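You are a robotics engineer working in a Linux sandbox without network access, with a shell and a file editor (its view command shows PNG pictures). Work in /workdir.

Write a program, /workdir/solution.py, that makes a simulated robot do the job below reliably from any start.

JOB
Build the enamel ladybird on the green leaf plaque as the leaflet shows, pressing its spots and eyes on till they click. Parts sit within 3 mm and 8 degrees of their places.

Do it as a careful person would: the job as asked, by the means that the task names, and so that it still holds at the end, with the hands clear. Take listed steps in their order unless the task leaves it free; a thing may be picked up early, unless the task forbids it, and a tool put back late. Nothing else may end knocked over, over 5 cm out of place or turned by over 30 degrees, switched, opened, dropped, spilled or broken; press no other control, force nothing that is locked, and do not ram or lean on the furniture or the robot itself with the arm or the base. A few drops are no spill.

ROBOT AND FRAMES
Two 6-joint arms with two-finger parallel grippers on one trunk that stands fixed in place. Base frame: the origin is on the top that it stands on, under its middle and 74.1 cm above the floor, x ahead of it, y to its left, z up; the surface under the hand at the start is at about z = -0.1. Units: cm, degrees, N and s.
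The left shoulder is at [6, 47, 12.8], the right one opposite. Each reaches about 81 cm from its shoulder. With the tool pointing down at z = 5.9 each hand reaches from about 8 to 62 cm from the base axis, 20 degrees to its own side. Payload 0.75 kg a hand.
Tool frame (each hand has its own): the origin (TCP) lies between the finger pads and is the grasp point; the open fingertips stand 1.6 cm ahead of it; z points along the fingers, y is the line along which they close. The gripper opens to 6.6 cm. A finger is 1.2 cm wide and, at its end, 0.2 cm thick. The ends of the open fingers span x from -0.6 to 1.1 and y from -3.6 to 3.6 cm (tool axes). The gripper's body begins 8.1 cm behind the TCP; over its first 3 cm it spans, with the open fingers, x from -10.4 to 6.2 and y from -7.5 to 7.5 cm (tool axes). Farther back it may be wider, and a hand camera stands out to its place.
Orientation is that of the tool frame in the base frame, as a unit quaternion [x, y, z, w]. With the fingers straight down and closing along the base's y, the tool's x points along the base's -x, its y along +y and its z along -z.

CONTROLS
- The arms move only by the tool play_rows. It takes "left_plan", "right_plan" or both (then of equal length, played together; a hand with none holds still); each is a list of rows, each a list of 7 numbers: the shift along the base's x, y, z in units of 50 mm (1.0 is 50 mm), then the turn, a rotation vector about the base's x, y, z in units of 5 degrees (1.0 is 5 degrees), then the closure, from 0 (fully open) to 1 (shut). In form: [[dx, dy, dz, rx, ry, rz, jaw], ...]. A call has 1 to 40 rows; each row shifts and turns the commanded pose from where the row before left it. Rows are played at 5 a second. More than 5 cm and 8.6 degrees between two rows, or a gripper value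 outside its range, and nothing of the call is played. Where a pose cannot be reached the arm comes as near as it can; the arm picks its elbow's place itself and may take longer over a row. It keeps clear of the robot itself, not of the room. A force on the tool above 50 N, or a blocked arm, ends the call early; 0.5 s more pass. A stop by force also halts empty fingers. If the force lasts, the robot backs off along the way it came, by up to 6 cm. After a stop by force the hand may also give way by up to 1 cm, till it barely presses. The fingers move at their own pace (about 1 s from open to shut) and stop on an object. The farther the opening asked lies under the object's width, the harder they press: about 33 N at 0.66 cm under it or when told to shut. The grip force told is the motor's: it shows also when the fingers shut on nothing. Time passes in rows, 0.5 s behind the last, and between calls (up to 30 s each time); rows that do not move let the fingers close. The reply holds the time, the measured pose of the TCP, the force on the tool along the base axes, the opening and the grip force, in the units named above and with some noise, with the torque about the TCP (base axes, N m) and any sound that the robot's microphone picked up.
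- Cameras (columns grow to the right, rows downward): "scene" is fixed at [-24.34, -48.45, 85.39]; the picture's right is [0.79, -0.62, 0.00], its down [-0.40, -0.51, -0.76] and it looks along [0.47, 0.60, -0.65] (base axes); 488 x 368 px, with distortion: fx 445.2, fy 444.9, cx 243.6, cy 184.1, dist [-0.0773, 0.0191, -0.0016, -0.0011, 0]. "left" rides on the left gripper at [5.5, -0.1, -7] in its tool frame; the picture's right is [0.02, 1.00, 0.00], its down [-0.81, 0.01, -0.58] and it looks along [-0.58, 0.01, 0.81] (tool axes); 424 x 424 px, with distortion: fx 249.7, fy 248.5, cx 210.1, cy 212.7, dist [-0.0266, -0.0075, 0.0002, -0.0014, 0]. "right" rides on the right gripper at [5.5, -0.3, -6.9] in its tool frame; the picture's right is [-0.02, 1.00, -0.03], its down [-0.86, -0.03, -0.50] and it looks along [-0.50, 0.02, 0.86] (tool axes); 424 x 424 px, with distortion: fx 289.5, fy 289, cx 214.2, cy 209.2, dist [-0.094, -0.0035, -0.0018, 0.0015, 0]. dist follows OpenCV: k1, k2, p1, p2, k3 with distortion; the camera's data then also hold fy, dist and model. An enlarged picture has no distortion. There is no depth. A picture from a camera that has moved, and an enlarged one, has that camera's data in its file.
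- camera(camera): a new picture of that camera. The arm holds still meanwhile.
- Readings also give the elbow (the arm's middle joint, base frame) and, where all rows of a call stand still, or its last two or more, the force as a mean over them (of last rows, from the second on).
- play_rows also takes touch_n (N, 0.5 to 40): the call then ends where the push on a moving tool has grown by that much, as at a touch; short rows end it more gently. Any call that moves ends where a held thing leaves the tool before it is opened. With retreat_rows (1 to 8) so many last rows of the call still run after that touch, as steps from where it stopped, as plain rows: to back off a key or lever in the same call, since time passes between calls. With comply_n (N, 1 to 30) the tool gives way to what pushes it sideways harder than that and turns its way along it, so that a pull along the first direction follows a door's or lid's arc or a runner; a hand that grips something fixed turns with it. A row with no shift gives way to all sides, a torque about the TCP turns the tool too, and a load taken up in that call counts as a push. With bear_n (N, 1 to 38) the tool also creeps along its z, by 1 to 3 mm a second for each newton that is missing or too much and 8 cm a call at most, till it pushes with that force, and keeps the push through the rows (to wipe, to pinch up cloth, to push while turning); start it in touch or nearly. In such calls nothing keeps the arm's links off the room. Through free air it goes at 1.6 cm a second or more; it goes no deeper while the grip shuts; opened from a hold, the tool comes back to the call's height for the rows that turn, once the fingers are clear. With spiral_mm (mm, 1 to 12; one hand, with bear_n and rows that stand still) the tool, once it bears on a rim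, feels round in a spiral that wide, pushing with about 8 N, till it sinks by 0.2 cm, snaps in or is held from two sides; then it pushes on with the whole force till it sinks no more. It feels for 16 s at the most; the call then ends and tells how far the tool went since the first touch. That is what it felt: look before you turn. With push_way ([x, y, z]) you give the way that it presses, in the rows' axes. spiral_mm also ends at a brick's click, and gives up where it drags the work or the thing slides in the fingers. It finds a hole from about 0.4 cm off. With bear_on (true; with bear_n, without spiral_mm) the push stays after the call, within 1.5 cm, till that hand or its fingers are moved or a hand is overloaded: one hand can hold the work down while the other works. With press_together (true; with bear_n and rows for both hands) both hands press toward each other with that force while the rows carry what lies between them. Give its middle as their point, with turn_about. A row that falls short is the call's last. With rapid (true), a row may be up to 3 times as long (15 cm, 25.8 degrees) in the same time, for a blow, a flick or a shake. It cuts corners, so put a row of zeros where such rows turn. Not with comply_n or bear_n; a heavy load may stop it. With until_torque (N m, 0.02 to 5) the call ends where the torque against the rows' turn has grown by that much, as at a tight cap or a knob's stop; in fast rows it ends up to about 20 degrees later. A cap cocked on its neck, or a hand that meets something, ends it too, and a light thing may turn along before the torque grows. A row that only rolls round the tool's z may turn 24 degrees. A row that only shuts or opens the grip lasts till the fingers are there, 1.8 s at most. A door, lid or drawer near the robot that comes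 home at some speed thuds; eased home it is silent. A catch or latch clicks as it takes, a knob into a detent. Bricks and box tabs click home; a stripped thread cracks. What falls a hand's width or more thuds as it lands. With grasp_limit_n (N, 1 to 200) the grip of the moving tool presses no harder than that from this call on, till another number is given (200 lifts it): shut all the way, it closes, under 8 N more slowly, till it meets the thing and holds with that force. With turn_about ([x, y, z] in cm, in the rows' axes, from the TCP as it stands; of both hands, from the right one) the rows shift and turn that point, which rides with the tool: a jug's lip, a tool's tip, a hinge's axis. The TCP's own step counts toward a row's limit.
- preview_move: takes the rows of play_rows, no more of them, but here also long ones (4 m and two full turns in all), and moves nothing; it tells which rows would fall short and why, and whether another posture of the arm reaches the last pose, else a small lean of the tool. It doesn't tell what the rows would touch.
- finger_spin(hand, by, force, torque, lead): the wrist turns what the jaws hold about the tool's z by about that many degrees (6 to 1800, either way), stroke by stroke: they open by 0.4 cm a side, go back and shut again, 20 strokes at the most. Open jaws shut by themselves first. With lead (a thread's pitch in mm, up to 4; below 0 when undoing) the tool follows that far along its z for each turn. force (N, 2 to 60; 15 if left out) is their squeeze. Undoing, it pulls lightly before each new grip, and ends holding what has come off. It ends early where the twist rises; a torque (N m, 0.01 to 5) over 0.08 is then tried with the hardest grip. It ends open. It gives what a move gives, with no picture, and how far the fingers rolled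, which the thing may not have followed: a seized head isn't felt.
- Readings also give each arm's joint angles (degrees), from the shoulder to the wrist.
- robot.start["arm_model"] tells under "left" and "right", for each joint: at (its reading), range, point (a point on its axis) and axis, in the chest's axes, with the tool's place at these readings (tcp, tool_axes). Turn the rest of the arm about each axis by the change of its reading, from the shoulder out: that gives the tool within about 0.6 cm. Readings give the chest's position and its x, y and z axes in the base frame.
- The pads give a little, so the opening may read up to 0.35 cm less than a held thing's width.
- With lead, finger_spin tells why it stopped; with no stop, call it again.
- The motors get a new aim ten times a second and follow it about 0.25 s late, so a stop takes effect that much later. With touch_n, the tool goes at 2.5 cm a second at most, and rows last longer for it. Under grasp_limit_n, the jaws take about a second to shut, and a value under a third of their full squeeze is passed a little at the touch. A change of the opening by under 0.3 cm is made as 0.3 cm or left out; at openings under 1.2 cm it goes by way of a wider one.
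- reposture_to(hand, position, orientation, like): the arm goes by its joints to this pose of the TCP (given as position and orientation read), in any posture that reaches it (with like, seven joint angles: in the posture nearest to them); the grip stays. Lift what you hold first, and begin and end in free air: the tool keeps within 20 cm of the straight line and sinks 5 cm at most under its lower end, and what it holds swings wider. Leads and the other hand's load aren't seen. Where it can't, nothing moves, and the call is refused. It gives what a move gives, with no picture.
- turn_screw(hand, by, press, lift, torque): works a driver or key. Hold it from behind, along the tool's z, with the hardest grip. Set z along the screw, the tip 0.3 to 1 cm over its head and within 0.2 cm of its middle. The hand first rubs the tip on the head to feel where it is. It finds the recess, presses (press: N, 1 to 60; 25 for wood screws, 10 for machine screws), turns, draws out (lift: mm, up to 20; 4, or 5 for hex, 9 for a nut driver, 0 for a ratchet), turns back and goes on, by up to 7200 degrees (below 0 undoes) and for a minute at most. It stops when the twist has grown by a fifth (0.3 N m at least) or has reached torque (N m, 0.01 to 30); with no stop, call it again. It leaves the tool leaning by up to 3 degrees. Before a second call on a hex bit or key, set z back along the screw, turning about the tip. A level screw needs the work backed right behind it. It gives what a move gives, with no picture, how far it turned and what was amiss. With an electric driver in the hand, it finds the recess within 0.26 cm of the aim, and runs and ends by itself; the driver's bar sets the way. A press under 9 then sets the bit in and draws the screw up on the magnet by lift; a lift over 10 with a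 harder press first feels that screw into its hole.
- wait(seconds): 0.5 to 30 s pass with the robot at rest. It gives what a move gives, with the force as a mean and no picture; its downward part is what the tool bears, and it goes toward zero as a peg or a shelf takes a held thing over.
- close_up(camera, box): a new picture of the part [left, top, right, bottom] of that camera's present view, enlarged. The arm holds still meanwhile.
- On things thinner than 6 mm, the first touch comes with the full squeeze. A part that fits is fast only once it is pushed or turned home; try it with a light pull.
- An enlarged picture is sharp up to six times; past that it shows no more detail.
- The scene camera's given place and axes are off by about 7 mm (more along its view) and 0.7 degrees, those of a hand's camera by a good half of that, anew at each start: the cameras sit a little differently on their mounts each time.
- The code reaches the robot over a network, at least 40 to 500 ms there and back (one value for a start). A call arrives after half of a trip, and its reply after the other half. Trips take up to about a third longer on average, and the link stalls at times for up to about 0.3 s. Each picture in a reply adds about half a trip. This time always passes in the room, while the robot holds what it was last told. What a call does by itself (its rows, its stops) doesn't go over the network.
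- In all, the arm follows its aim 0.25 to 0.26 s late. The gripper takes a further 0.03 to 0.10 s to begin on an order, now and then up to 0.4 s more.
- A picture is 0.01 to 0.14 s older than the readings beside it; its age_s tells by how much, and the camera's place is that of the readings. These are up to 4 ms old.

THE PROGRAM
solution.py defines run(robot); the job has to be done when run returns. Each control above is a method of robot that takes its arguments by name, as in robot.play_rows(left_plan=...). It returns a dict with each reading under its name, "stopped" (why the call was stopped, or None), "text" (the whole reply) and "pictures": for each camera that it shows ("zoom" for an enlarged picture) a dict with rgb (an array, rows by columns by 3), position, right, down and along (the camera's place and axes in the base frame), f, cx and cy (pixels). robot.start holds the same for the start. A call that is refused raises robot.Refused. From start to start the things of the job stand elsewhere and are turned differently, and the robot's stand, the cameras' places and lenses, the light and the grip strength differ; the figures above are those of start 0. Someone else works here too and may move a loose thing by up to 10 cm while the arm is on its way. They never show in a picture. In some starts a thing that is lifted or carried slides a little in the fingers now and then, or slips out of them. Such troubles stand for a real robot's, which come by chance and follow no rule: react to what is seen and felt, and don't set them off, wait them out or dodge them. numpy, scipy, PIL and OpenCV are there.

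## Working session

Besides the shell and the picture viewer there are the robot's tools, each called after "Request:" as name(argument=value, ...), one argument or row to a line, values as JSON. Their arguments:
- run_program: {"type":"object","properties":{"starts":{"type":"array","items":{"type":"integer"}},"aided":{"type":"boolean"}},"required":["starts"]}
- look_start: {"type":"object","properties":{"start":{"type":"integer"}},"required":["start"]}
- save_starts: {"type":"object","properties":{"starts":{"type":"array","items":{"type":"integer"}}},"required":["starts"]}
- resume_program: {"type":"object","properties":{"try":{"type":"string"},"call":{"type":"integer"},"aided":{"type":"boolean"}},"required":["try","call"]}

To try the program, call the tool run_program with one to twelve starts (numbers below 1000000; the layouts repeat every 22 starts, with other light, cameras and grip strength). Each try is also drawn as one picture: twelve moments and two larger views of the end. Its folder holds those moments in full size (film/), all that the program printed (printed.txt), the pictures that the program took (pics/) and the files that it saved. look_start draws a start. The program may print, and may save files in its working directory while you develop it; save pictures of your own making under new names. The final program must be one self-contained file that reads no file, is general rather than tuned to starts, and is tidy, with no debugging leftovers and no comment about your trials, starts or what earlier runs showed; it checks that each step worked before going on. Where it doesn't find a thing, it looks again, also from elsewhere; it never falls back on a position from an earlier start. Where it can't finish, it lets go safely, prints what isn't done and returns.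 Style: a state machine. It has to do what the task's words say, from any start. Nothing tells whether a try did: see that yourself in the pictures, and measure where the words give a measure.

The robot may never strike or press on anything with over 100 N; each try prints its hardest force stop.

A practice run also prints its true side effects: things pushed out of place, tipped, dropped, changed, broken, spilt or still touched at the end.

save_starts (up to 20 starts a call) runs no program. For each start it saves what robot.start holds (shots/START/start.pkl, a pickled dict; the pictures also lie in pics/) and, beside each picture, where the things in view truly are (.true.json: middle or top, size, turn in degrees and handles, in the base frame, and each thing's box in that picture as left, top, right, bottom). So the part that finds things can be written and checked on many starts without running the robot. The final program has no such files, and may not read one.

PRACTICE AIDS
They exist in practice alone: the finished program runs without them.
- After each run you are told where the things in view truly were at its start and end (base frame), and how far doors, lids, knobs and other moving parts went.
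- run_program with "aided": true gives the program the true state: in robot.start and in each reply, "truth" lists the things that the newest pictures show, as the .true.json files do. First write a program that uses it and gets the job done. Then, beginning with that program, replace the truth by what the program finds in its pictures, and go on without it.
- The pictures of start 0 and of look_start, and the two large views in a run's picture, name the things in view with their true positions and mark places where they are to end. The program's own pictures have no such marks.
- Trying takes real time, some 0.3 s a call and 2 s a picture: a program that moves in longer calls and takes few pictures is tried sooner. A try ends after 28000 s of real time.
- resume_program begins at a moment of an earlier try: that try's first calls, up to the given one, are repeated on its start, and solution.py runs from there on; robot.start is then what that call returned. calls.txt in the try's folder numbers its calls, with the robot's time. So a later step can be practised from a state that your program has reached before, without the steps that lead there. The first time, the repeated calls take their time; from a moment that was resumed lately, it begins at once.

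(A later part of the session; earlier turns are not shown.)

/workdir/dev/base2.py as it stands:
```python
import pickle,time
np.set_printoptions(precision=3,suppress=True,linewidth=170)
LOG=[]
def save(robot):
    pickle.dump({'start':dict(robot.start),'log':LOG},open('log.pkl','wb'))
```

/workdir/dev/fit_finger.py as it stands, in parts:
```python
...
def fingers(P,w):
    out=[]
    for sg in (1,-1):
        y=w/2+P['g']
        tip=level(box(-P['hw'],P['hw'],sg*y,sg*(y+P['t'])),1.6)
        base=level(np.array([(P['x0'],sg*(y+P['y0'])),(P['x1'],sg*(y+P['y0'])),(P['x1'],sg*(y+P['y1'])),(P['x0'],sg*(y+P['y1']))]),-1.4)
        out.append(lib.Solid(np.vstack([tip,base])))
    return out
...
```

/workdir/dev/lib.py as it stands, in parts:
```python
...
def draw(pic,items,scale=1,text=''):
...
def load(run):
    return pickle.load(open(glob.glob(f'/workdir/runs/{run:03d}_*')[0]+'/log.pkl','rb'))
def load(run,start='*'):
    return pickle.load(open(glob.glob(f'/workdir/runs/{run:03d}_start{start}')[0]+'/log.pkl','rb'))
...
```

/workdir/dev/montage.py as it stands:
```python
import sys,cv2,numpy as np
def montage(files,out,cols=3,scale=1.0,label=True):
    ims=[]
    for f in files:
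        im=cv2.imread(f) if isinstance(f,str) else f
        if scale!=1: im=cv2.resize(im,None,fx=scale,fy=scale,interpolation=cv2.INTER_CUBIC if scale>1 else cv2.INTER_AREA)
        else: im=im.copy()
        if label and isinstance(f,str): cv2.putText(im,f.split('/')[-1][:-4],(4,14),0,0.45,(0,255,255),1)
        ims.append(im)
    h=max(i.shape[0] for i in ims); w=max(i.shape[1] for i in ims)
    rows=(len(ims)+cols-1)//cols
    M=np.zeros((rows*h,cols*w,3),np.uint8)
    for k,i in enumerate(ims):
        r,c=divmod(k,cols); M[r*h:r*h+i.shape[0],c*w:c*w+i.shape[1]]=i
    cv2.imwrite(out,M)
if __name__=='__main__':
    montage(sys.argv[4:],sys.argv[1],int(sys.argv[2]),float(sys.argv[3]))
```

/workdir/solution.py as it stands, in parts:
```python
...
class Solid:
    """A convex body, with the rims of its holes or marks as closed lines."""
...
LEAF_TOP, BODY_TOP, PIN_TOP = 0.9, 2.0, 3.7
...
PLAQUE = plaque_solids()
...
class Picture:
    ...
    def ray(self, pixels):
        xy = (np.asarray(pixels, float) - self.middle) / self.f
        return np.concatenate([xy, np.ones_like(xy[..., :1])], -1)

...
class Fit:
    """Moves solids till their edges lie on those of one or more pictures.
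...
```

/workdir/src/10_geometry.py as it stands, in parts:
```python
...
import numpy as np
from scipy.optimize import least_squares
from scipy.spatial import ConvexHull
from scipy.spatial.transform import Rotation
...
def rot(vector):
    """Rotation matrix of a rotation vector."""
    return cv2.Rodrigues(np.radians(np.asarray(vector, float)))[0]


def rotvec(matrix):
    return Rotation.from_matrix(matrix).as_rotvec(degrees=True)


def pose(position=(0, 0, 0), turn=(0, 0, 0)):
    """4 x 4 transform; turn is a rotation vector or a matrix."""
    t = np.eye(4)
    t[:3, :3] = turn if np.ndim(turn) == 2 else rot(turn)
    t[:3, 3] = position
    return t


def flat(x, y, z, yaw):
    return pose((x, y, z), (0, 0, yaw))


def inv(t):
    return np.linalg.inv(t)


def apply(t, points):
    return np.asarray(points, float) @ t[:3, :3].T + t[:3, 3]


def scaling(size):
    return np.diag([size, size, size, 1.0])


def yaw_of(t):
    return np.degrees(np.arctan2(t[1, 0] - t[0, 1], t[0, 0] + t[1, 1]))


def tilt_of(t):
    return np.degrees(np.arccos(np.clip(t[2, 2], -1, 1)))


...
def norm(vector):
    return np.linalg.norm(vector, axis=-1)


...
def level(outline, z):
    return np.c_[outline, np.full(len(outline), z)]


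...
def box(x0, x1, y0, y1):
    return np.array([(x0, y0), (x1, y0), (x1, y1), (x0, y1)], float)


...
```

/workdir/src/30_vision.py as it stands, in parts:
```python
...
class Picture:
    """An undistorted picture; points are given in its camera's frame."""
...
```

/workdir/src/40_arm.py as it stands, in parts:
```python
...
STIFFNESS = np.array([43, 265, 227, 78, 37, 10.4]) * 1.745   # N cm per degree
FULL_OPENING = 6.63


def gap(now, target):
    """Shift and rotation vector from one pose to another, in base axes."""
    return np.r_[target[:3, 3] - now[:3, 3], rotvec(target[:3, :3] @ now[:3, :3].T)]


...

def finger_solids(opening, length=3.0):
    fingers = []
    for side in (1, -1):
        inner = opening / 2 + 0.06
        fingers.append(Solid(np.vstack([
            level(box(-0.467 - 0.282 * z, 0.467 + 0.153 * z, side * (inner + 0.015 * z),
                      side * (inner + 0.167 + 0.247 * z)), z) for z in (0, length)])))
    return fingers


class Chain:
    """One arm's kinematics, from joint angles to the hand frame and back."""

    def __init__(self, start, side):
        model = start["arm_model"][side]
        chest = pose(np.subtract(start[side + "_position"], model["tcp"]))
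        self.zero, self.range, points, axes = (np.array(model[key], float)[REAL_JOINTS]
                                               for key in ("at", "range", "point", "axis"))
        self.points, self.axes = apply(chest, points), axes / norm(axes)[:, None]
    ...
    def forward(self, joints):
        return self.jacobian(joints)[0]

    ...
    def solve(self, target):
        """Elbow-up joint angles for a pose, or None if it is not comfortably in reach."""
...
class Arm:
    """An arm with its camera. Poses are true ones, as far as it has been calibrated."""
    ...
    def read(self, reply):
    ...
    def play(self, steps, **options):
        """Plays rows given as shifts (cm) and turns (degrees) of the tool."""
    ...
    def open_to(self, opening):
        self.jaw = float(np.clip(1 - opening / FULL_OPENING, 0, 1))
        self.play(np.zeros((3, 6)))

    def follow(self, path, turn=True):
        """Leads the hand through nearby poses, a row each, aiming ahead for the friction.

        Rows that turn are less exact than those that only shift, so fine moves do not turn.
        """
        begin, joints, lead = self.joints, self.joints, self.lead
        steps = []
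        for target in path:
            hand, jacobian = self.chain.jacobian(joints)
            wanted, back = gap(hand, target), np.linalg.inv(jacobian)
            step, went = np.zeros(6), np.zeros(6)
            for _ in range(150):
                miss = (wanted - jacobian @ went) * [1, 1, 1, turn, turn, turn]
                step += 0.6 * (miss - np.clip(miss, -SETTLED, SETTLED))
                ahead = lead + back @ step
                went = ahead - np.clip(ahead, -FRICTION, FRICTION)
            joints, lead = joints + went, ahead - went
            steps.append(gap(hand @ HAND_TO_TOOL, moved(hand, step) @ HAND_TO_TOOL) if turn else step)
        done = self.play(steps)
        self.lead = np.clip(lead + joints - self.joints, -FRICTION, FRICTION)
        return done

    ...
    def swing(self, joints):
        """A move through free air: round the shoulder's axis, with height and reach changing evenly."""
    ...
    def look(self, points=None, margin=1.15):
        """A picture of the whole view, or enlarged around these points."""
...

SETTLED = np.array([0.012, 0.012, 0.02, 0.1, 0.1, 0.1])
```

View /workdir/view/m.png

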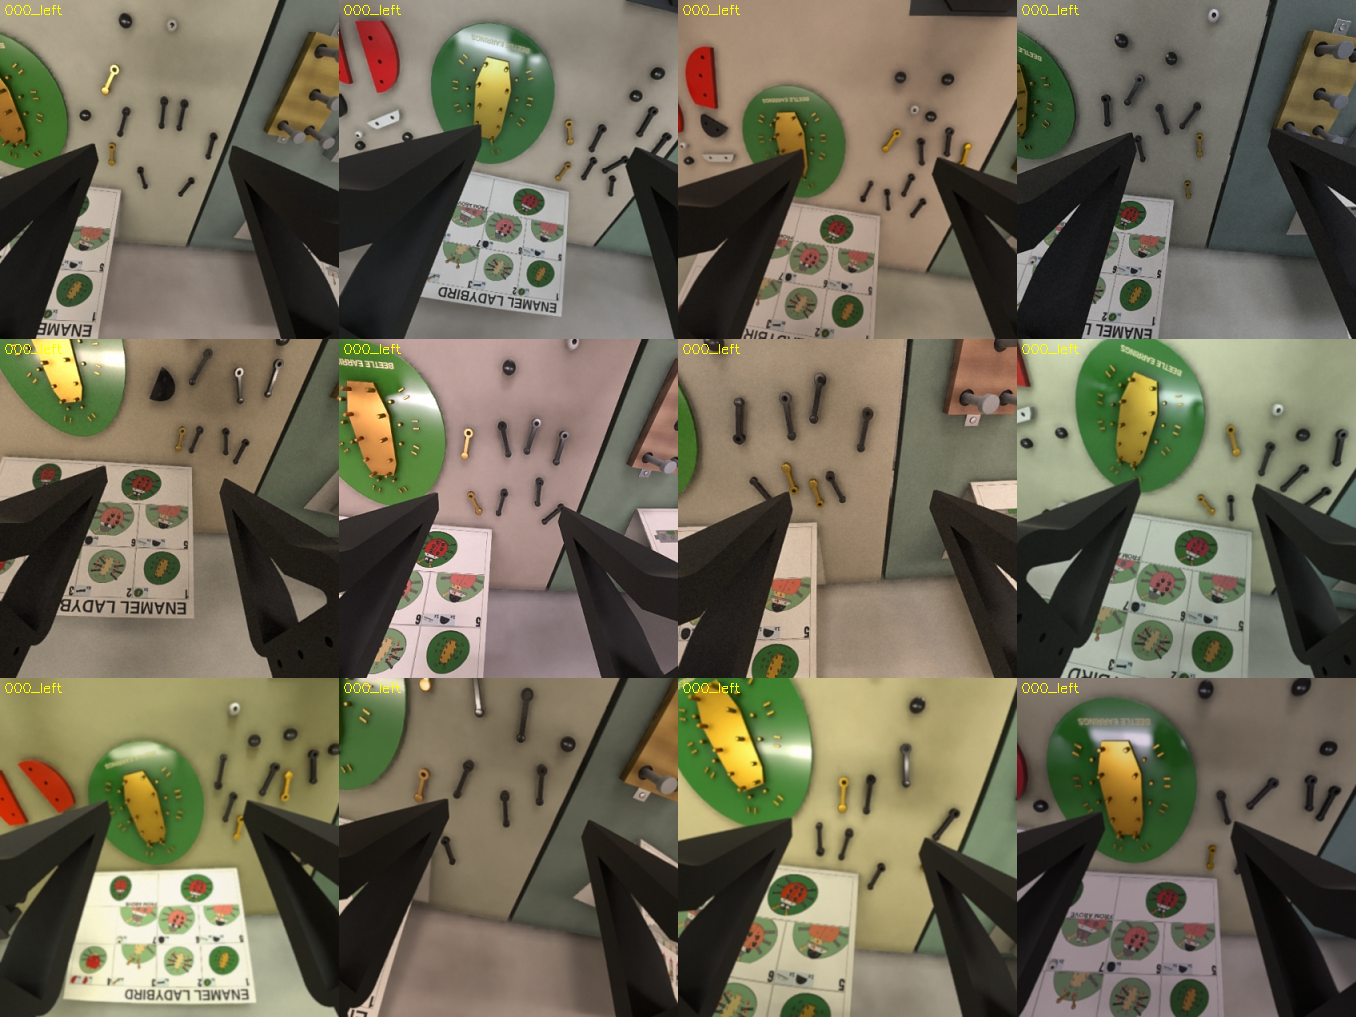

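```bash
cd /workdir && cat > src/50_calibration.py <<'E'


# ---------------------------------------------------------------- calibration on the plaque

def on_plane(picture, pixels, z):
    """Where the rays through these pixels meet the level z."""
    rays = picture.ray(pixels) @ picture.camera[:3, :3].T
    eye = picture.camera[:3, 3]
    return eye + rays * (z - eye[2]) / np.minimum(rays[..., 2:], -0.05)


def sight(solids, picture, placed, spread, screens=(), slack=0.0, blur=0.12):
    """Fits all six freedoms of the solids' pose in one picture."""
    fit = Fit(solids, [picture], lambda x: [placed @ pose(x[:3], x[3:])], spread, [screens], slack, blur)
    fit.placed = fit.place(fit.x)[0]
    return fit


def plaque_guesses(picture, table):
    """Poses of the green ovals of about the leaf's size."""
    red, green, blue = np.moveaxis(cv2.GaussianBlur(picture.rgb, (0, 0), 1.0).astype(float) + 12, 2, 0)
    greenness = np.log(green / np.maximum(red, blue))
    for least in (0.3, 0.18, 0.42):
        mask = cv2.morphologyEx((greenness > least).astype(np.uint8), cv2.MORPH_OPEN, np.ones((5, 5)))
        for contour in cv2.findContours(mask, cv2.RETR_EXTERNAL, cv2.CHAIN_APPROX_SIMPLE)[0]:
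            outline = on_plane(picture, cv2.convexHull(contour)[:, 0], table + LEAF_TOP)[:, :2]
            m = cv2.moments(outline.astype(np.float32))
            if not 280 < m["m00"] < 700:
                continue
            inside = cv2.fillConvexPoly(np.zeros_like(mask), cv2.convexHull(contour), 1)
            gold = cv2.morphologyEx(inside * (red > green) * (red > 1.15 * blue), cv2.MORPH_OPEN, np.ones((7, 7)))
            if gold.sum() < 50:
                continue
            body = on_plane(picture, np.argwhere(gold)[:, ::-1], table + BODY_TOP)[:, :2]
            axis = np.linalg.eigh(np.cov(body.T))[1][:, 1]
            for half in (0, 180):
                yield flat(m["m10"] / m["m00"], m["m01"] / m["m00"], table,
                           np.degrees(np.arctan2(axis[1], axis[0])) + half)


def search_plaque(picture, table, size):
    """The best fit of the plaque anywhere in the picture, or None."""
    best = None
    for guess in plaque_guesses(picture, table):
        fit = sight(PLAQUE, picture, inv(picture.camera) @ guess @ scaling(size),
                    (2, 2, 3, 4, 4, 8), [picture.fingers], 1.5, 0.8)
        fit = sight(PLAQUE, picture, fit.placed, (2, 2, 3, 4, 4, 8), [picture.fingers], 0, 0.4)
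        if fit.support > (best.support if best else 0.5) and fit.count > 100:
            best = fit
    return best


class Calibration:
    """Joint offsets and camera mounts of both arms, with the table's height and the kit's size.

    They are solved from sightings of the plaque and of each hand's own fingers.
    """

    ARM_SPREAD = [0.7, 1, 1, 3, 3, 3, 0.6, 0.6, 0.6, 0.4, 0.4, 0.4]

    def __init__(self, arms):
        self.arms, self.sightings = arms, []
        self.x = np.r_[np.zeros(24), 0.0, 1.0]
        self.expected = self.x.copy()
        self.spread = np.r_[self.ARM_SPREAD * 2, 0.8, 0.05]

    table = property(lambda self: self.x[24])
    size = property(lambda self: self.x[25])
    plaque = property(lambda self: flat(*self.x[-3:-1], self.table, self.x[-1]))

    def _own(self, x, arm):
        own = x[12 * self.arms.index(arm):][:12]
        return own[:6], arm.told_mount @ pose(own[6:9], own[9:])

    def new_place(self, plaque):
        """Later sightings are of the plaque in a new place."""
        place = [*plaque[:2, 3], yaw_of(plaque)]
        self.x, self.expected = np.r_[self.x, place], np.r_[self.expected, place]
        self.spread = np.r_[self.spread, 30, 30, 90]

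    def add_fingers(self, arm, fit):
        self._add(lambda x: self._own(x, arm)[1] @ fit.placed, fit)

    def add_plaque(self, arm, picture, fit):
        seen, at = scaling(1 / norm(fit.placed[:3, 0])) @ fit.placed, len(self.x) - 3

        def error(x):
            offsets, mount = self._own(x, arm)
            plaque = flat(x[at], x[at + 1], x[24], x[at + 2]) @ scaling(x[25])
            return inv(plaque) @ arm.chain.forward(picture.angles + offsets) @ mount @ scaling(x[25]) @ seen

        self._add(error, fit)

    def _add(self, error, fit):
        floor = np.diag([0.015] * 3 + [0.03] * 3) ** 2
        self.sightings.append((error, np.linalg.cholesky(inv(inv(fit.information) + floor)).T))
        for tolerance in (1e4, 60, 25):
            misses = self._misses(self.x)
            rows = np.stack([(self._misses(self.x + step) - misses).ravel()
                             for step in np.eye(len(self.x)) * 1e-4], -1) / 1e-4
            weights = np.repeat(1 / (1 + (misses ** 2).sum(1) / tolerance), 6)
            prior = self.spread ** -2
            self.x = self.x - np.linalg.solve((rows.T * weights) @ rows + np.diag(prior),
                                              (rows.T * weights) @ misses.ravel() + prior * (self.x - self.expected))
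        for arm in self.arms:
            arm.offsets, arm.mount = self._own(self.x, arm)

    def _misses(self, x):
        return np.array([root @ gap(np.eye(4), error(x)) for error, root in self.sightings])


def viewpoint(arm, target, distance, turn):
    """The hand's pose, turned so, from which the camera has the target clear of the fingers."""
    camera = pose(turn=turn) @ arm.mount
    return pose(target - apply(camera, rot((19, 0, 0)) @ [0, 0, distance]), turn)


def varied_postures(arm, target, count):
    """Postures with a view of the target that differ as much as they can."""
    chance, postures = np.random.default_rng(0), []
    for _ in range(3000):
        turn = rot([*chance.uniform(-32, 32, 2), 0]) @ rot((0, 0, chance.uniform(-180, 180)))
        hand = viewpoint(arm, target, chance.uniform(20, 42), turn)
        sightline = (hand @ arm.mount)[:3, 3] - target
        if hand[2, 3] > target[2] + 12 and sightline[2] > 0.72 * norm(sightline) \
                and apply(hand, GRIPPER)[:, 0].max() < target[0] + 14 and tilt_of(hand) < 36:
            joints = arm.chain.solve(hand)
            if joints is not None and abs(joints[3]) < 50:
                postures.append(joints)
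                if len(postures) == 70:
                    break
    chosen = [arm.joints]
    for _ in range(min(count, len(postures))):
        chosen.append(max(postures, key=lambda joints: norm((joints - chosen) * [2, 2, 1.5, 1, 1, 0.4]).min()))
    return sorted(chosen[1:], key=lambda joints: joints[5])
E
python3 - <<'E'
import re
s=open('/workdir/src/40_arm.py').read()
s=s.replace('''FULL_OPENING = 6.63
''','''FULL_OPENING = 6.63
SETTLED = np.array([0.012, 0.012, 0.02, 0.1, 0.1, 0.1])
GRIPPER = np.vstack([level(box(-0.5, 0.5, -3.6, 3.6), 0), level(box(-8, -4, -2.5, 2.5), 7.5),
                     level(box(-6, 10.6, -7.5, 7.5), 10), level(box(-9, 10.6, -7.5, 7.5), 16)])
''').replace('''

SETTLED = np.array([0.012, 0.012, 0.02, 0.1, 0.1, 0.1])
''','').replace("begin, joints, lead = self.joints, self.joints, self.lead","joints, lead = self.joints, self.lead")
open('/workdir/src/40_arm.py','w').write(s)
s=open('/workdir/src/10_geometry.py').read()
s=s.replace('''    return Rotation.from_matrix(matrix).as_rotvec(degrees=True)
''','''    axis = (matrix - matrix.T)[[2, 0, 1], [1, 2, 0]] / 2
    sine = np.sqrt(axis @ axis)
    if sine < 1e-3 and np.trace(matrix) < 0:
        return Rotation.from_matrix(matrix).as_rotvec(degrees=True)
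    return axis * np.degrees(np.arctan2(sine, (np.trace(matrix) - 1) / 2)) / (sine + 1e-15)
''').replace("from scipy.optimize import least_squares\n","")
open('/workdir/src/10_geometry.py','w').write(s)
E
tail -5 src/40_arm.py
cat > dev/exp_survey.py <<'E'
def rec(arm,p,tag,**k):
    LOG.append(dict(tag=tag,cam=arm.side,rgb=p.rgb,f=p.f,cx=p.middle[0]+.5,cy=p.middle[1]+.5,position=p.told[:3,3],right=p.told[:3,0],down=p.told[:3,1],along=p.told[:3,2],
        angles=p.angles,camera=p.camera,opening=arm.opening,mount=arm.mount,truth=arm.robot.last.get('truth'),**k))
class Spy:
    def __init__(s,r): s.r=r; s.start=r.start; s.Refused=r.Refused; s.last={}
    def __getattr__(s,n):
        def f(**k):
            s.last=getattr(s.r,n)(**k)
            if s.last.get('stopped'): print('STOP',n,s.last['stopped'])
            return s.last
        return f
def run(robot):
    robot=Spy(robot)
    try: run1(robot)
    finally: save(robot)
def run1(robot):
    L=Arm(robot,'left'); R=Arm(robot,'right'); cal=Calibration([L,R])
    park={L:L.chain.solve(flat(26,45,22,0)),R:R.chain.solve(flat(26,-45,22,0))}
    R.swing(park[R])
    for arm in (L,R):
        sup=[]
        for w,slack in ((3.5,1.3),(1.5,.3),(6.63,.3)):
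            arm.open_to(w); arm.play(np.zeros((2,6)))
            p=arm.look(apply(arm.hand,np.vstack([s.points for s in finger_solids(arm.opening+1.5)]))); rec(arm,p,'fing')
            f=sight(finger_solids(arm.opening),p,inv(arm.mount),(.6,.6,.6,.4,.4,.4),(),slack,.25)
            f=sight(finger_solids(arm.opening),p,f.placed,(2,2,2,3,3,3),(),0,.08); sup.append(f.support)
            if f.support>.35: cal.add_fingers(arm,f)
        print('fingers',np.array(sup),cal.x[12*(arm is R):][6:12])
    L.swing(L.chain.solve(flat(30,17,27,0)))
    p=L.look(); rec(L,p,'find'); f=search_plaque(p,0,1); print('found',f.support,f.count)
    cal.new_place(p.camera@f.placed); cal.add_plaque(L,p,f)
    for arm,n in ((L,10),(R,7)):
        sup=[]
        for k,q in enumerate(varied_postures(arm,cal.plaque[:3,3],n)):
            arm.swing(q)
            P=cal.plaque@scaling(cal.size)
            p=arm.look(apply(P,PLAQUE[0].points),1.3 if k<2 else 1.0); rec(arm,p,'cal')
            f=sight(PLAQUE,p,inv(p.camera)@P,(3,3,3,4,4,4),[p.fingers],5 if k<3 else 2,.6)
            f=sight(PLAQUE,p,f.placed,(3,3,3,6,6,6),[p.fingers],0,.2)
            sup.append(f'{f.support:.2f}/{norm((p.camera@f.placed-P)[:3,3]):.2f}')
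            if f.support>.5: cal.add_plaque(arm,p,f)
        print(*sup); print(cal.x[12*(arm is R):][:12],cal.x[24:])
        views={L:[(26,10,0),(30,26,0),(30,44,0),(40,40,0),(38,22,0),(24,30,-150),(22,20,-120)],R:[(24,-6,0),(36,-10,0),(38,-22,0),(26,-20,0),(24,-12,150),(26,-28,150)]}[arm]
        for x,y,yaw in views:
            q=arm.chain.solve(flat(x,y,24,yaw))
            if q is None: print('no',x,y); continue
            arm.swing(q); rec(arm,arm.look(),'survey')
        arm.swing(park[arm])
    print('chi',(cal._misses(cal.x)**2).sum(1).round(0))
    LOG.append(dict(tag='end',x=cal.x,mounts=dict(left=L.mount,right=R.mount),offsets=dict(left=L.offsets,right=R.offsets)))
E
cat src/*.py dev/base2.py dev/exp_survey.py > solution.py
```

```text
        self.angles = self.chain.inverse(picture.told @ inv(self.told_mount), self.angles)
        picture.camera, picture.angles = self.camera, self.angles
        picture.fingers = (finger_solids(self.opening, 8.0), inv(self.mount), 0.12)
        return picture
```

Request:
run_program(
  starts=[1],
  aided=true,
)

```text
start 1: the program ran to its end; ended at 165 s after 84 calls; force stops 0; side effects: none; picture: runs/010_start1/film.png
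truly, at the start (base frame, cm): leaf plaque middle [36.3, 17.1, 1.1], turned -95.0 degrees; ladybird leg middle [39.1, 54.2, -0.3], turned -9.0 degrees; ladybird leg middle [34.6, 48.6, -0.3], turned -3.0 degrees; ladybird leg middle [39.8, 40.0, -0.3], turned -5.0 degrees; ladybird leg middle [51.8, 48.6, -0.3], turned 19.0 degrees; ladybird leg middle [45.5, 46.7, -0.3], turned -41.0 degrees; ladybird leg middle [47.6, 41.0, -0.3], turned -6.0 degrees; ladybird feeler middle [39.4, 33.8, -0.3], turned 21.0 degrees; ladybird feeler middle [49.4, 35.2, -0.3], turned -16.0 degrees; right wing case middle [30.3, -3.1, -0.3], turned 95.0 degrees; left wing case middle [29.4, -13.5, -0.3], turned 88.0 degrees; ladybird collar middle [42.3, -5.3, -0.3], turned -64.0 degrees; ladybird head middle [40.8, -16.1, -0.3], turned -65.0 degrees; ladybird spot middle [23.9, 54.6, -0.1], turned 68.0 degrees; ladybird spot middle [25.6, 46.1, -0.1], turned 54.0 degrees; ladybird spot middle [49.8, -13.5, -0.1], turned 99.0 degrees
truly, at the end (base frame, cm): leaf plaque middle [36.3, 17.1, 1.1], turned -95.0 degrees; ladybird leg middle [39.1, 54.2, -0.3], turned -9.0 degrees; ladybird leg middle [34.6, 48.6, -0.3], turned -3.0 degrees; ladybird leg middle [39.8, 40.0, -0.3], turned -5.0 degrees; ladybird leg middle [51.8, 48.6, -0.3], turned 19.0 degrees; ladybird leg middle [45.5, 46.7, -0.3], turned -41.0 degrees; ladybird leg middle [47.6, 41.0, -0.3], turned -6.0 degrees; ladybird feeler middle [39.4, 33.8, -0.3], turned 21.0 degrees; ladybird feeler middle [49.4, 35.2, -0.3], turned -16.0 degrees; right wing case middle [30.3, -3.1, -0.3], turned 95.0 degrees; left wing case middle [29.4, -13.5, -0.3], turned 88.0 degrees; ladybird collar middle [42.3, -5.3, -0.3], turned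 -64.0 degrees; ladybird head middle [40.8, -16.1, -0.3], turned -65.0 degrees; ladybird spot middle [23.9, 54.6, -0.1], turned 68.0 degrees; ladybird spot middle [25.6, 46.1, -0.1], turned 54.0 degrees; ladybird spot middle [49.8, -13.5, -0.1], turned 99.0 degrees
fingers [0.5   0.411 0.51 ] [-0.46   0.121  0.96  -0.219 -0.772 -0.204]
fingers [0.604 0.435 0.516] [ 0.051 -0.159 -0.708  1.044  0.875  0.666]
found 0.912568306010929 366
0.86/0.72 0.95/0.21 0.93/0.12 0.87/0.09 0.91/0.06 0.89/0.04 0.95/0.02 0.89/0.02 0.89/0.06 0.95/0.07
[ 0.001  0.081  0.056 -1.168  1.63   1.542 -0.629  0.146  0.898 -0.136  0.028 -0.121] [-0.914  1.049 35.834 17.36  -4.398]
0.91/1.61 0.87/1.57 0.83/0.03 0.83/0.08 0.90/0.07 0.82/0.06 0.86/0.02
[-0.16  -0.022 -0.116  2.079 -0.742  1.096  0.224 -0.4   -0.648 -0.306 -0.08   0.278] [-0.916  1.049 35.937 17.466 -4.239]
chi [100. 980.  29.  45. 269.   6.   1.   9.   3.   2.   5.   1.   3.   4.   4.   5.  19.   4.   9.  10.   1.   8.   1.   2.]
```

```bash
cd /workdir && cat > dev/t1.py <<'E'
from lib import *
d=load(10,1); end=d['log'][-1]
ims=[]
for r in d['log']:
    if r['tag']=='fing':
        p=Picture(r); M=end['mounts'][r['cam']]; S=finger_solids(r['opening'])
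        f=sight(S,p,inv(M),(2,2,2,.1,.1,.1),(),0,.25);f=sight(S,p,f.placed,(2,2,2,.1,.1,.1),(),0,.08)
        print(r['opening'],gap(np.eye(4),M@f.placed),f.support)
        p.rgb=(255*(p.rgb/255.)**.5).astype(np.uint8)
        ims.append(draw(p,[(S,inv(M)),(S,f.placed)]))
montage(ims,'view/m.png',3)
E
python3 dev/t1.py
```

```text
3.51 [ 0.083  0.033 -0.27   0.136  0.079 -0.065] 0.38009049773755654
1.51 [ 0.153 -0.099 -0.557  0.019  0.008 -0.042] 0.23853211009174313
6.55 [ 0.04  -0.013 -0.158 -0.005  0.042  0.038] 0.41333333333333333
3.51 [ 0.035 -0.016 -0.044 -0.041 -0.054 -0.007] 0.5027322404371585
1.51 [-0.11   0.047  0.178  0.038 -0.108 -0.011] 0.3877551020408163
6.61 [ 0.013  0.01   0.016 -0.02  -0.025 -0.012] 0.49673202614379086
```

View /workdir/view/m.png

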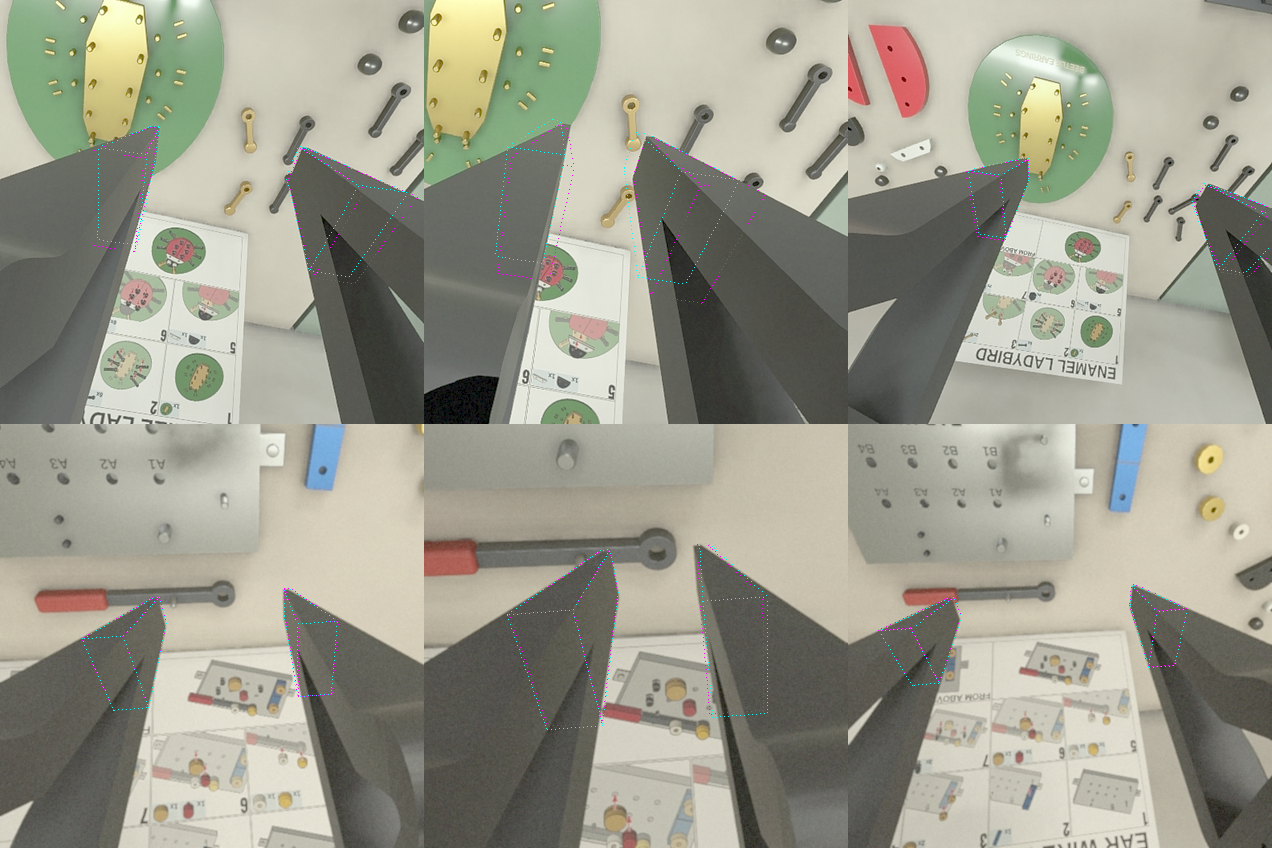

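```bash
cd /workdir && python3 - <<'E'
s=open('/workdir/src/40_arm.py').read()
a=s.index('def finger_solids'); b=s.index('class Chain')
s=s[:a]+'''def finger(inner, side, length):
    """The end of a finger, without the edges where it is cut off."""
    solid = Solid(np.vstack([level(box(-0.467 - 0.282 * z, 0.467 + 0.153 * z, side * (inner + 0.015 * z),
                                       side * (inner + 0.167 + 0.247 * z)), z) for z in (0, length)]))
    real = solid.points[solid.ends][..., 2].min(1) < length
    solid.ends, solid.faces, solid.sharp = solid.ends[real], solid.faces[real], solid.sharp[real]
    return solid


def finger_solids(opening):
    return [finger(opening / 2 + 0.06, side, 8.0) for side in (1, -1)]


'''+s[b:]
s=s.replace("finger_solids(self.opening, 8.0)","finger_solids(self.opening)").replace("picture.camera, picture.angles = self.camera, self.angles","picture.camera, picture.angles, picture.opening = self.camera, self.angles, self.opening")
open('/workdir/src/40_arm.py','w').write(s)
s=open('/workdir/src/50_calibration.py').read()
s=s.replace('''def plaque_guesses''','''def sight_fingers(pictures, mount):
    """Fits the hand's pose before its camera to pictures of the fingers at several openings."""
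    def place(x):
        return [inv(mount) @ pose(x[:3], x[3:6]) @ np.diag([1.0, side, 1, 1])
                @ pose((0, picture.opening / 2 + 0.06 + x[6], 0)) for picture in pictures for side in (1, -1)]

    tips = [finger(pictures[0].opening / 2 + 0.06, side, 3.0) for side in (1, -1)]
    mount = inv(sight(tips, pictures[0], inv(mount), (0.6, 0.6, 0.6, 0.01, 0.01, 0.01), (), 1.3, 0.25).placed)
    fit = Fit([finger(0, 1, 3.0)], [picture for picture in pictures for _ in range(2)], place,
              (1, 1, 1, 0.3, 0.3, 0.3, 0.1), blur=0.2)
    fit.placed = inv(mount) @ pose(fit.x[:3], fit.x[3:6])
    fit.information = inv(inv(fit.information)[:6, :6] + np.diag([0.01] * 3 + [3] * 3) ** 2)
    return fit


def plaque_guesses''')
open('/workdir/src/50_calibration.py','w').write(s)
s=open('/workdir/dev/exp_survey.py').read()
a=s.index("        sup=[]\n        for w,slack"); b=s.index("    L.swing(L.chain.solve(flat(30,17")
s=s[:a]+'''        ps=[]
        for w in (3.5,1.5,6.63):
            arm.open_to(w); arm.play(np.zeros((2,6)))
            p=arm.look(apply(arm.hand,level(box(-1.5,1.5,-w/2-1.3,w/2+1.3),1))); rec(arm,p,'fing'); ps.append(p)
        f=sight_fingers(ps,arm.mount); cal.add_fingers(arm,f)
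        print('fingers',round(f.support,2),f.x[3:],cal.x[12*(arm is R):][6:9])
'''+s[b:]
open('/workdir/dev/exp_survey.py','w').write(s)
E
cat > dev/t1.py <<'E'
from lib import *
d=load(10,1); end=d['log'][-1]
ims=[]
for side in ('left','right'):
    ps=[]
    for r in d['log']:
        if r['tag']=='fing' and r['cam']==side:
            p=Picture(r); p.opening=r['opening']; ps.append(p)
            if len(ps)==1: M=r['mount']
    f=sight_fingers(ps,M); print(f.support,f.x,inv(f.placed@M)[:3,3],np.sqrt(np.diag(inv(f.information))))
    for k,p in enumerate(ps):
        p.rgb=(255*(p.rgb/255.)**.5).astype(np.uint8)
        ims.append(draw(p,[(f.solids,T) for T in f.place(f.x)[2*k:2*k+2]]))
montage(ims,'view/m.png',3)
E
python3 dev/t1.py; cat src/*.py dev/base2.py dev/exp_survey.py > solution.py
```

```text
0.6994106090373281 [-0.01   0.022  0.001  0.856  0.418  0.227  0.004] [-0.498  0.191  0.735] [0.019 0.012 0.037 3.004 3.004 3.002]
0.7948275862068965 [-0.075 -0.006  0.143 -0.224 -0.445  0.466 -0.034] [ 0.229 -0.305 -0.485] [0.02  0.011 0.032 3.002 3.005 3.002]
```

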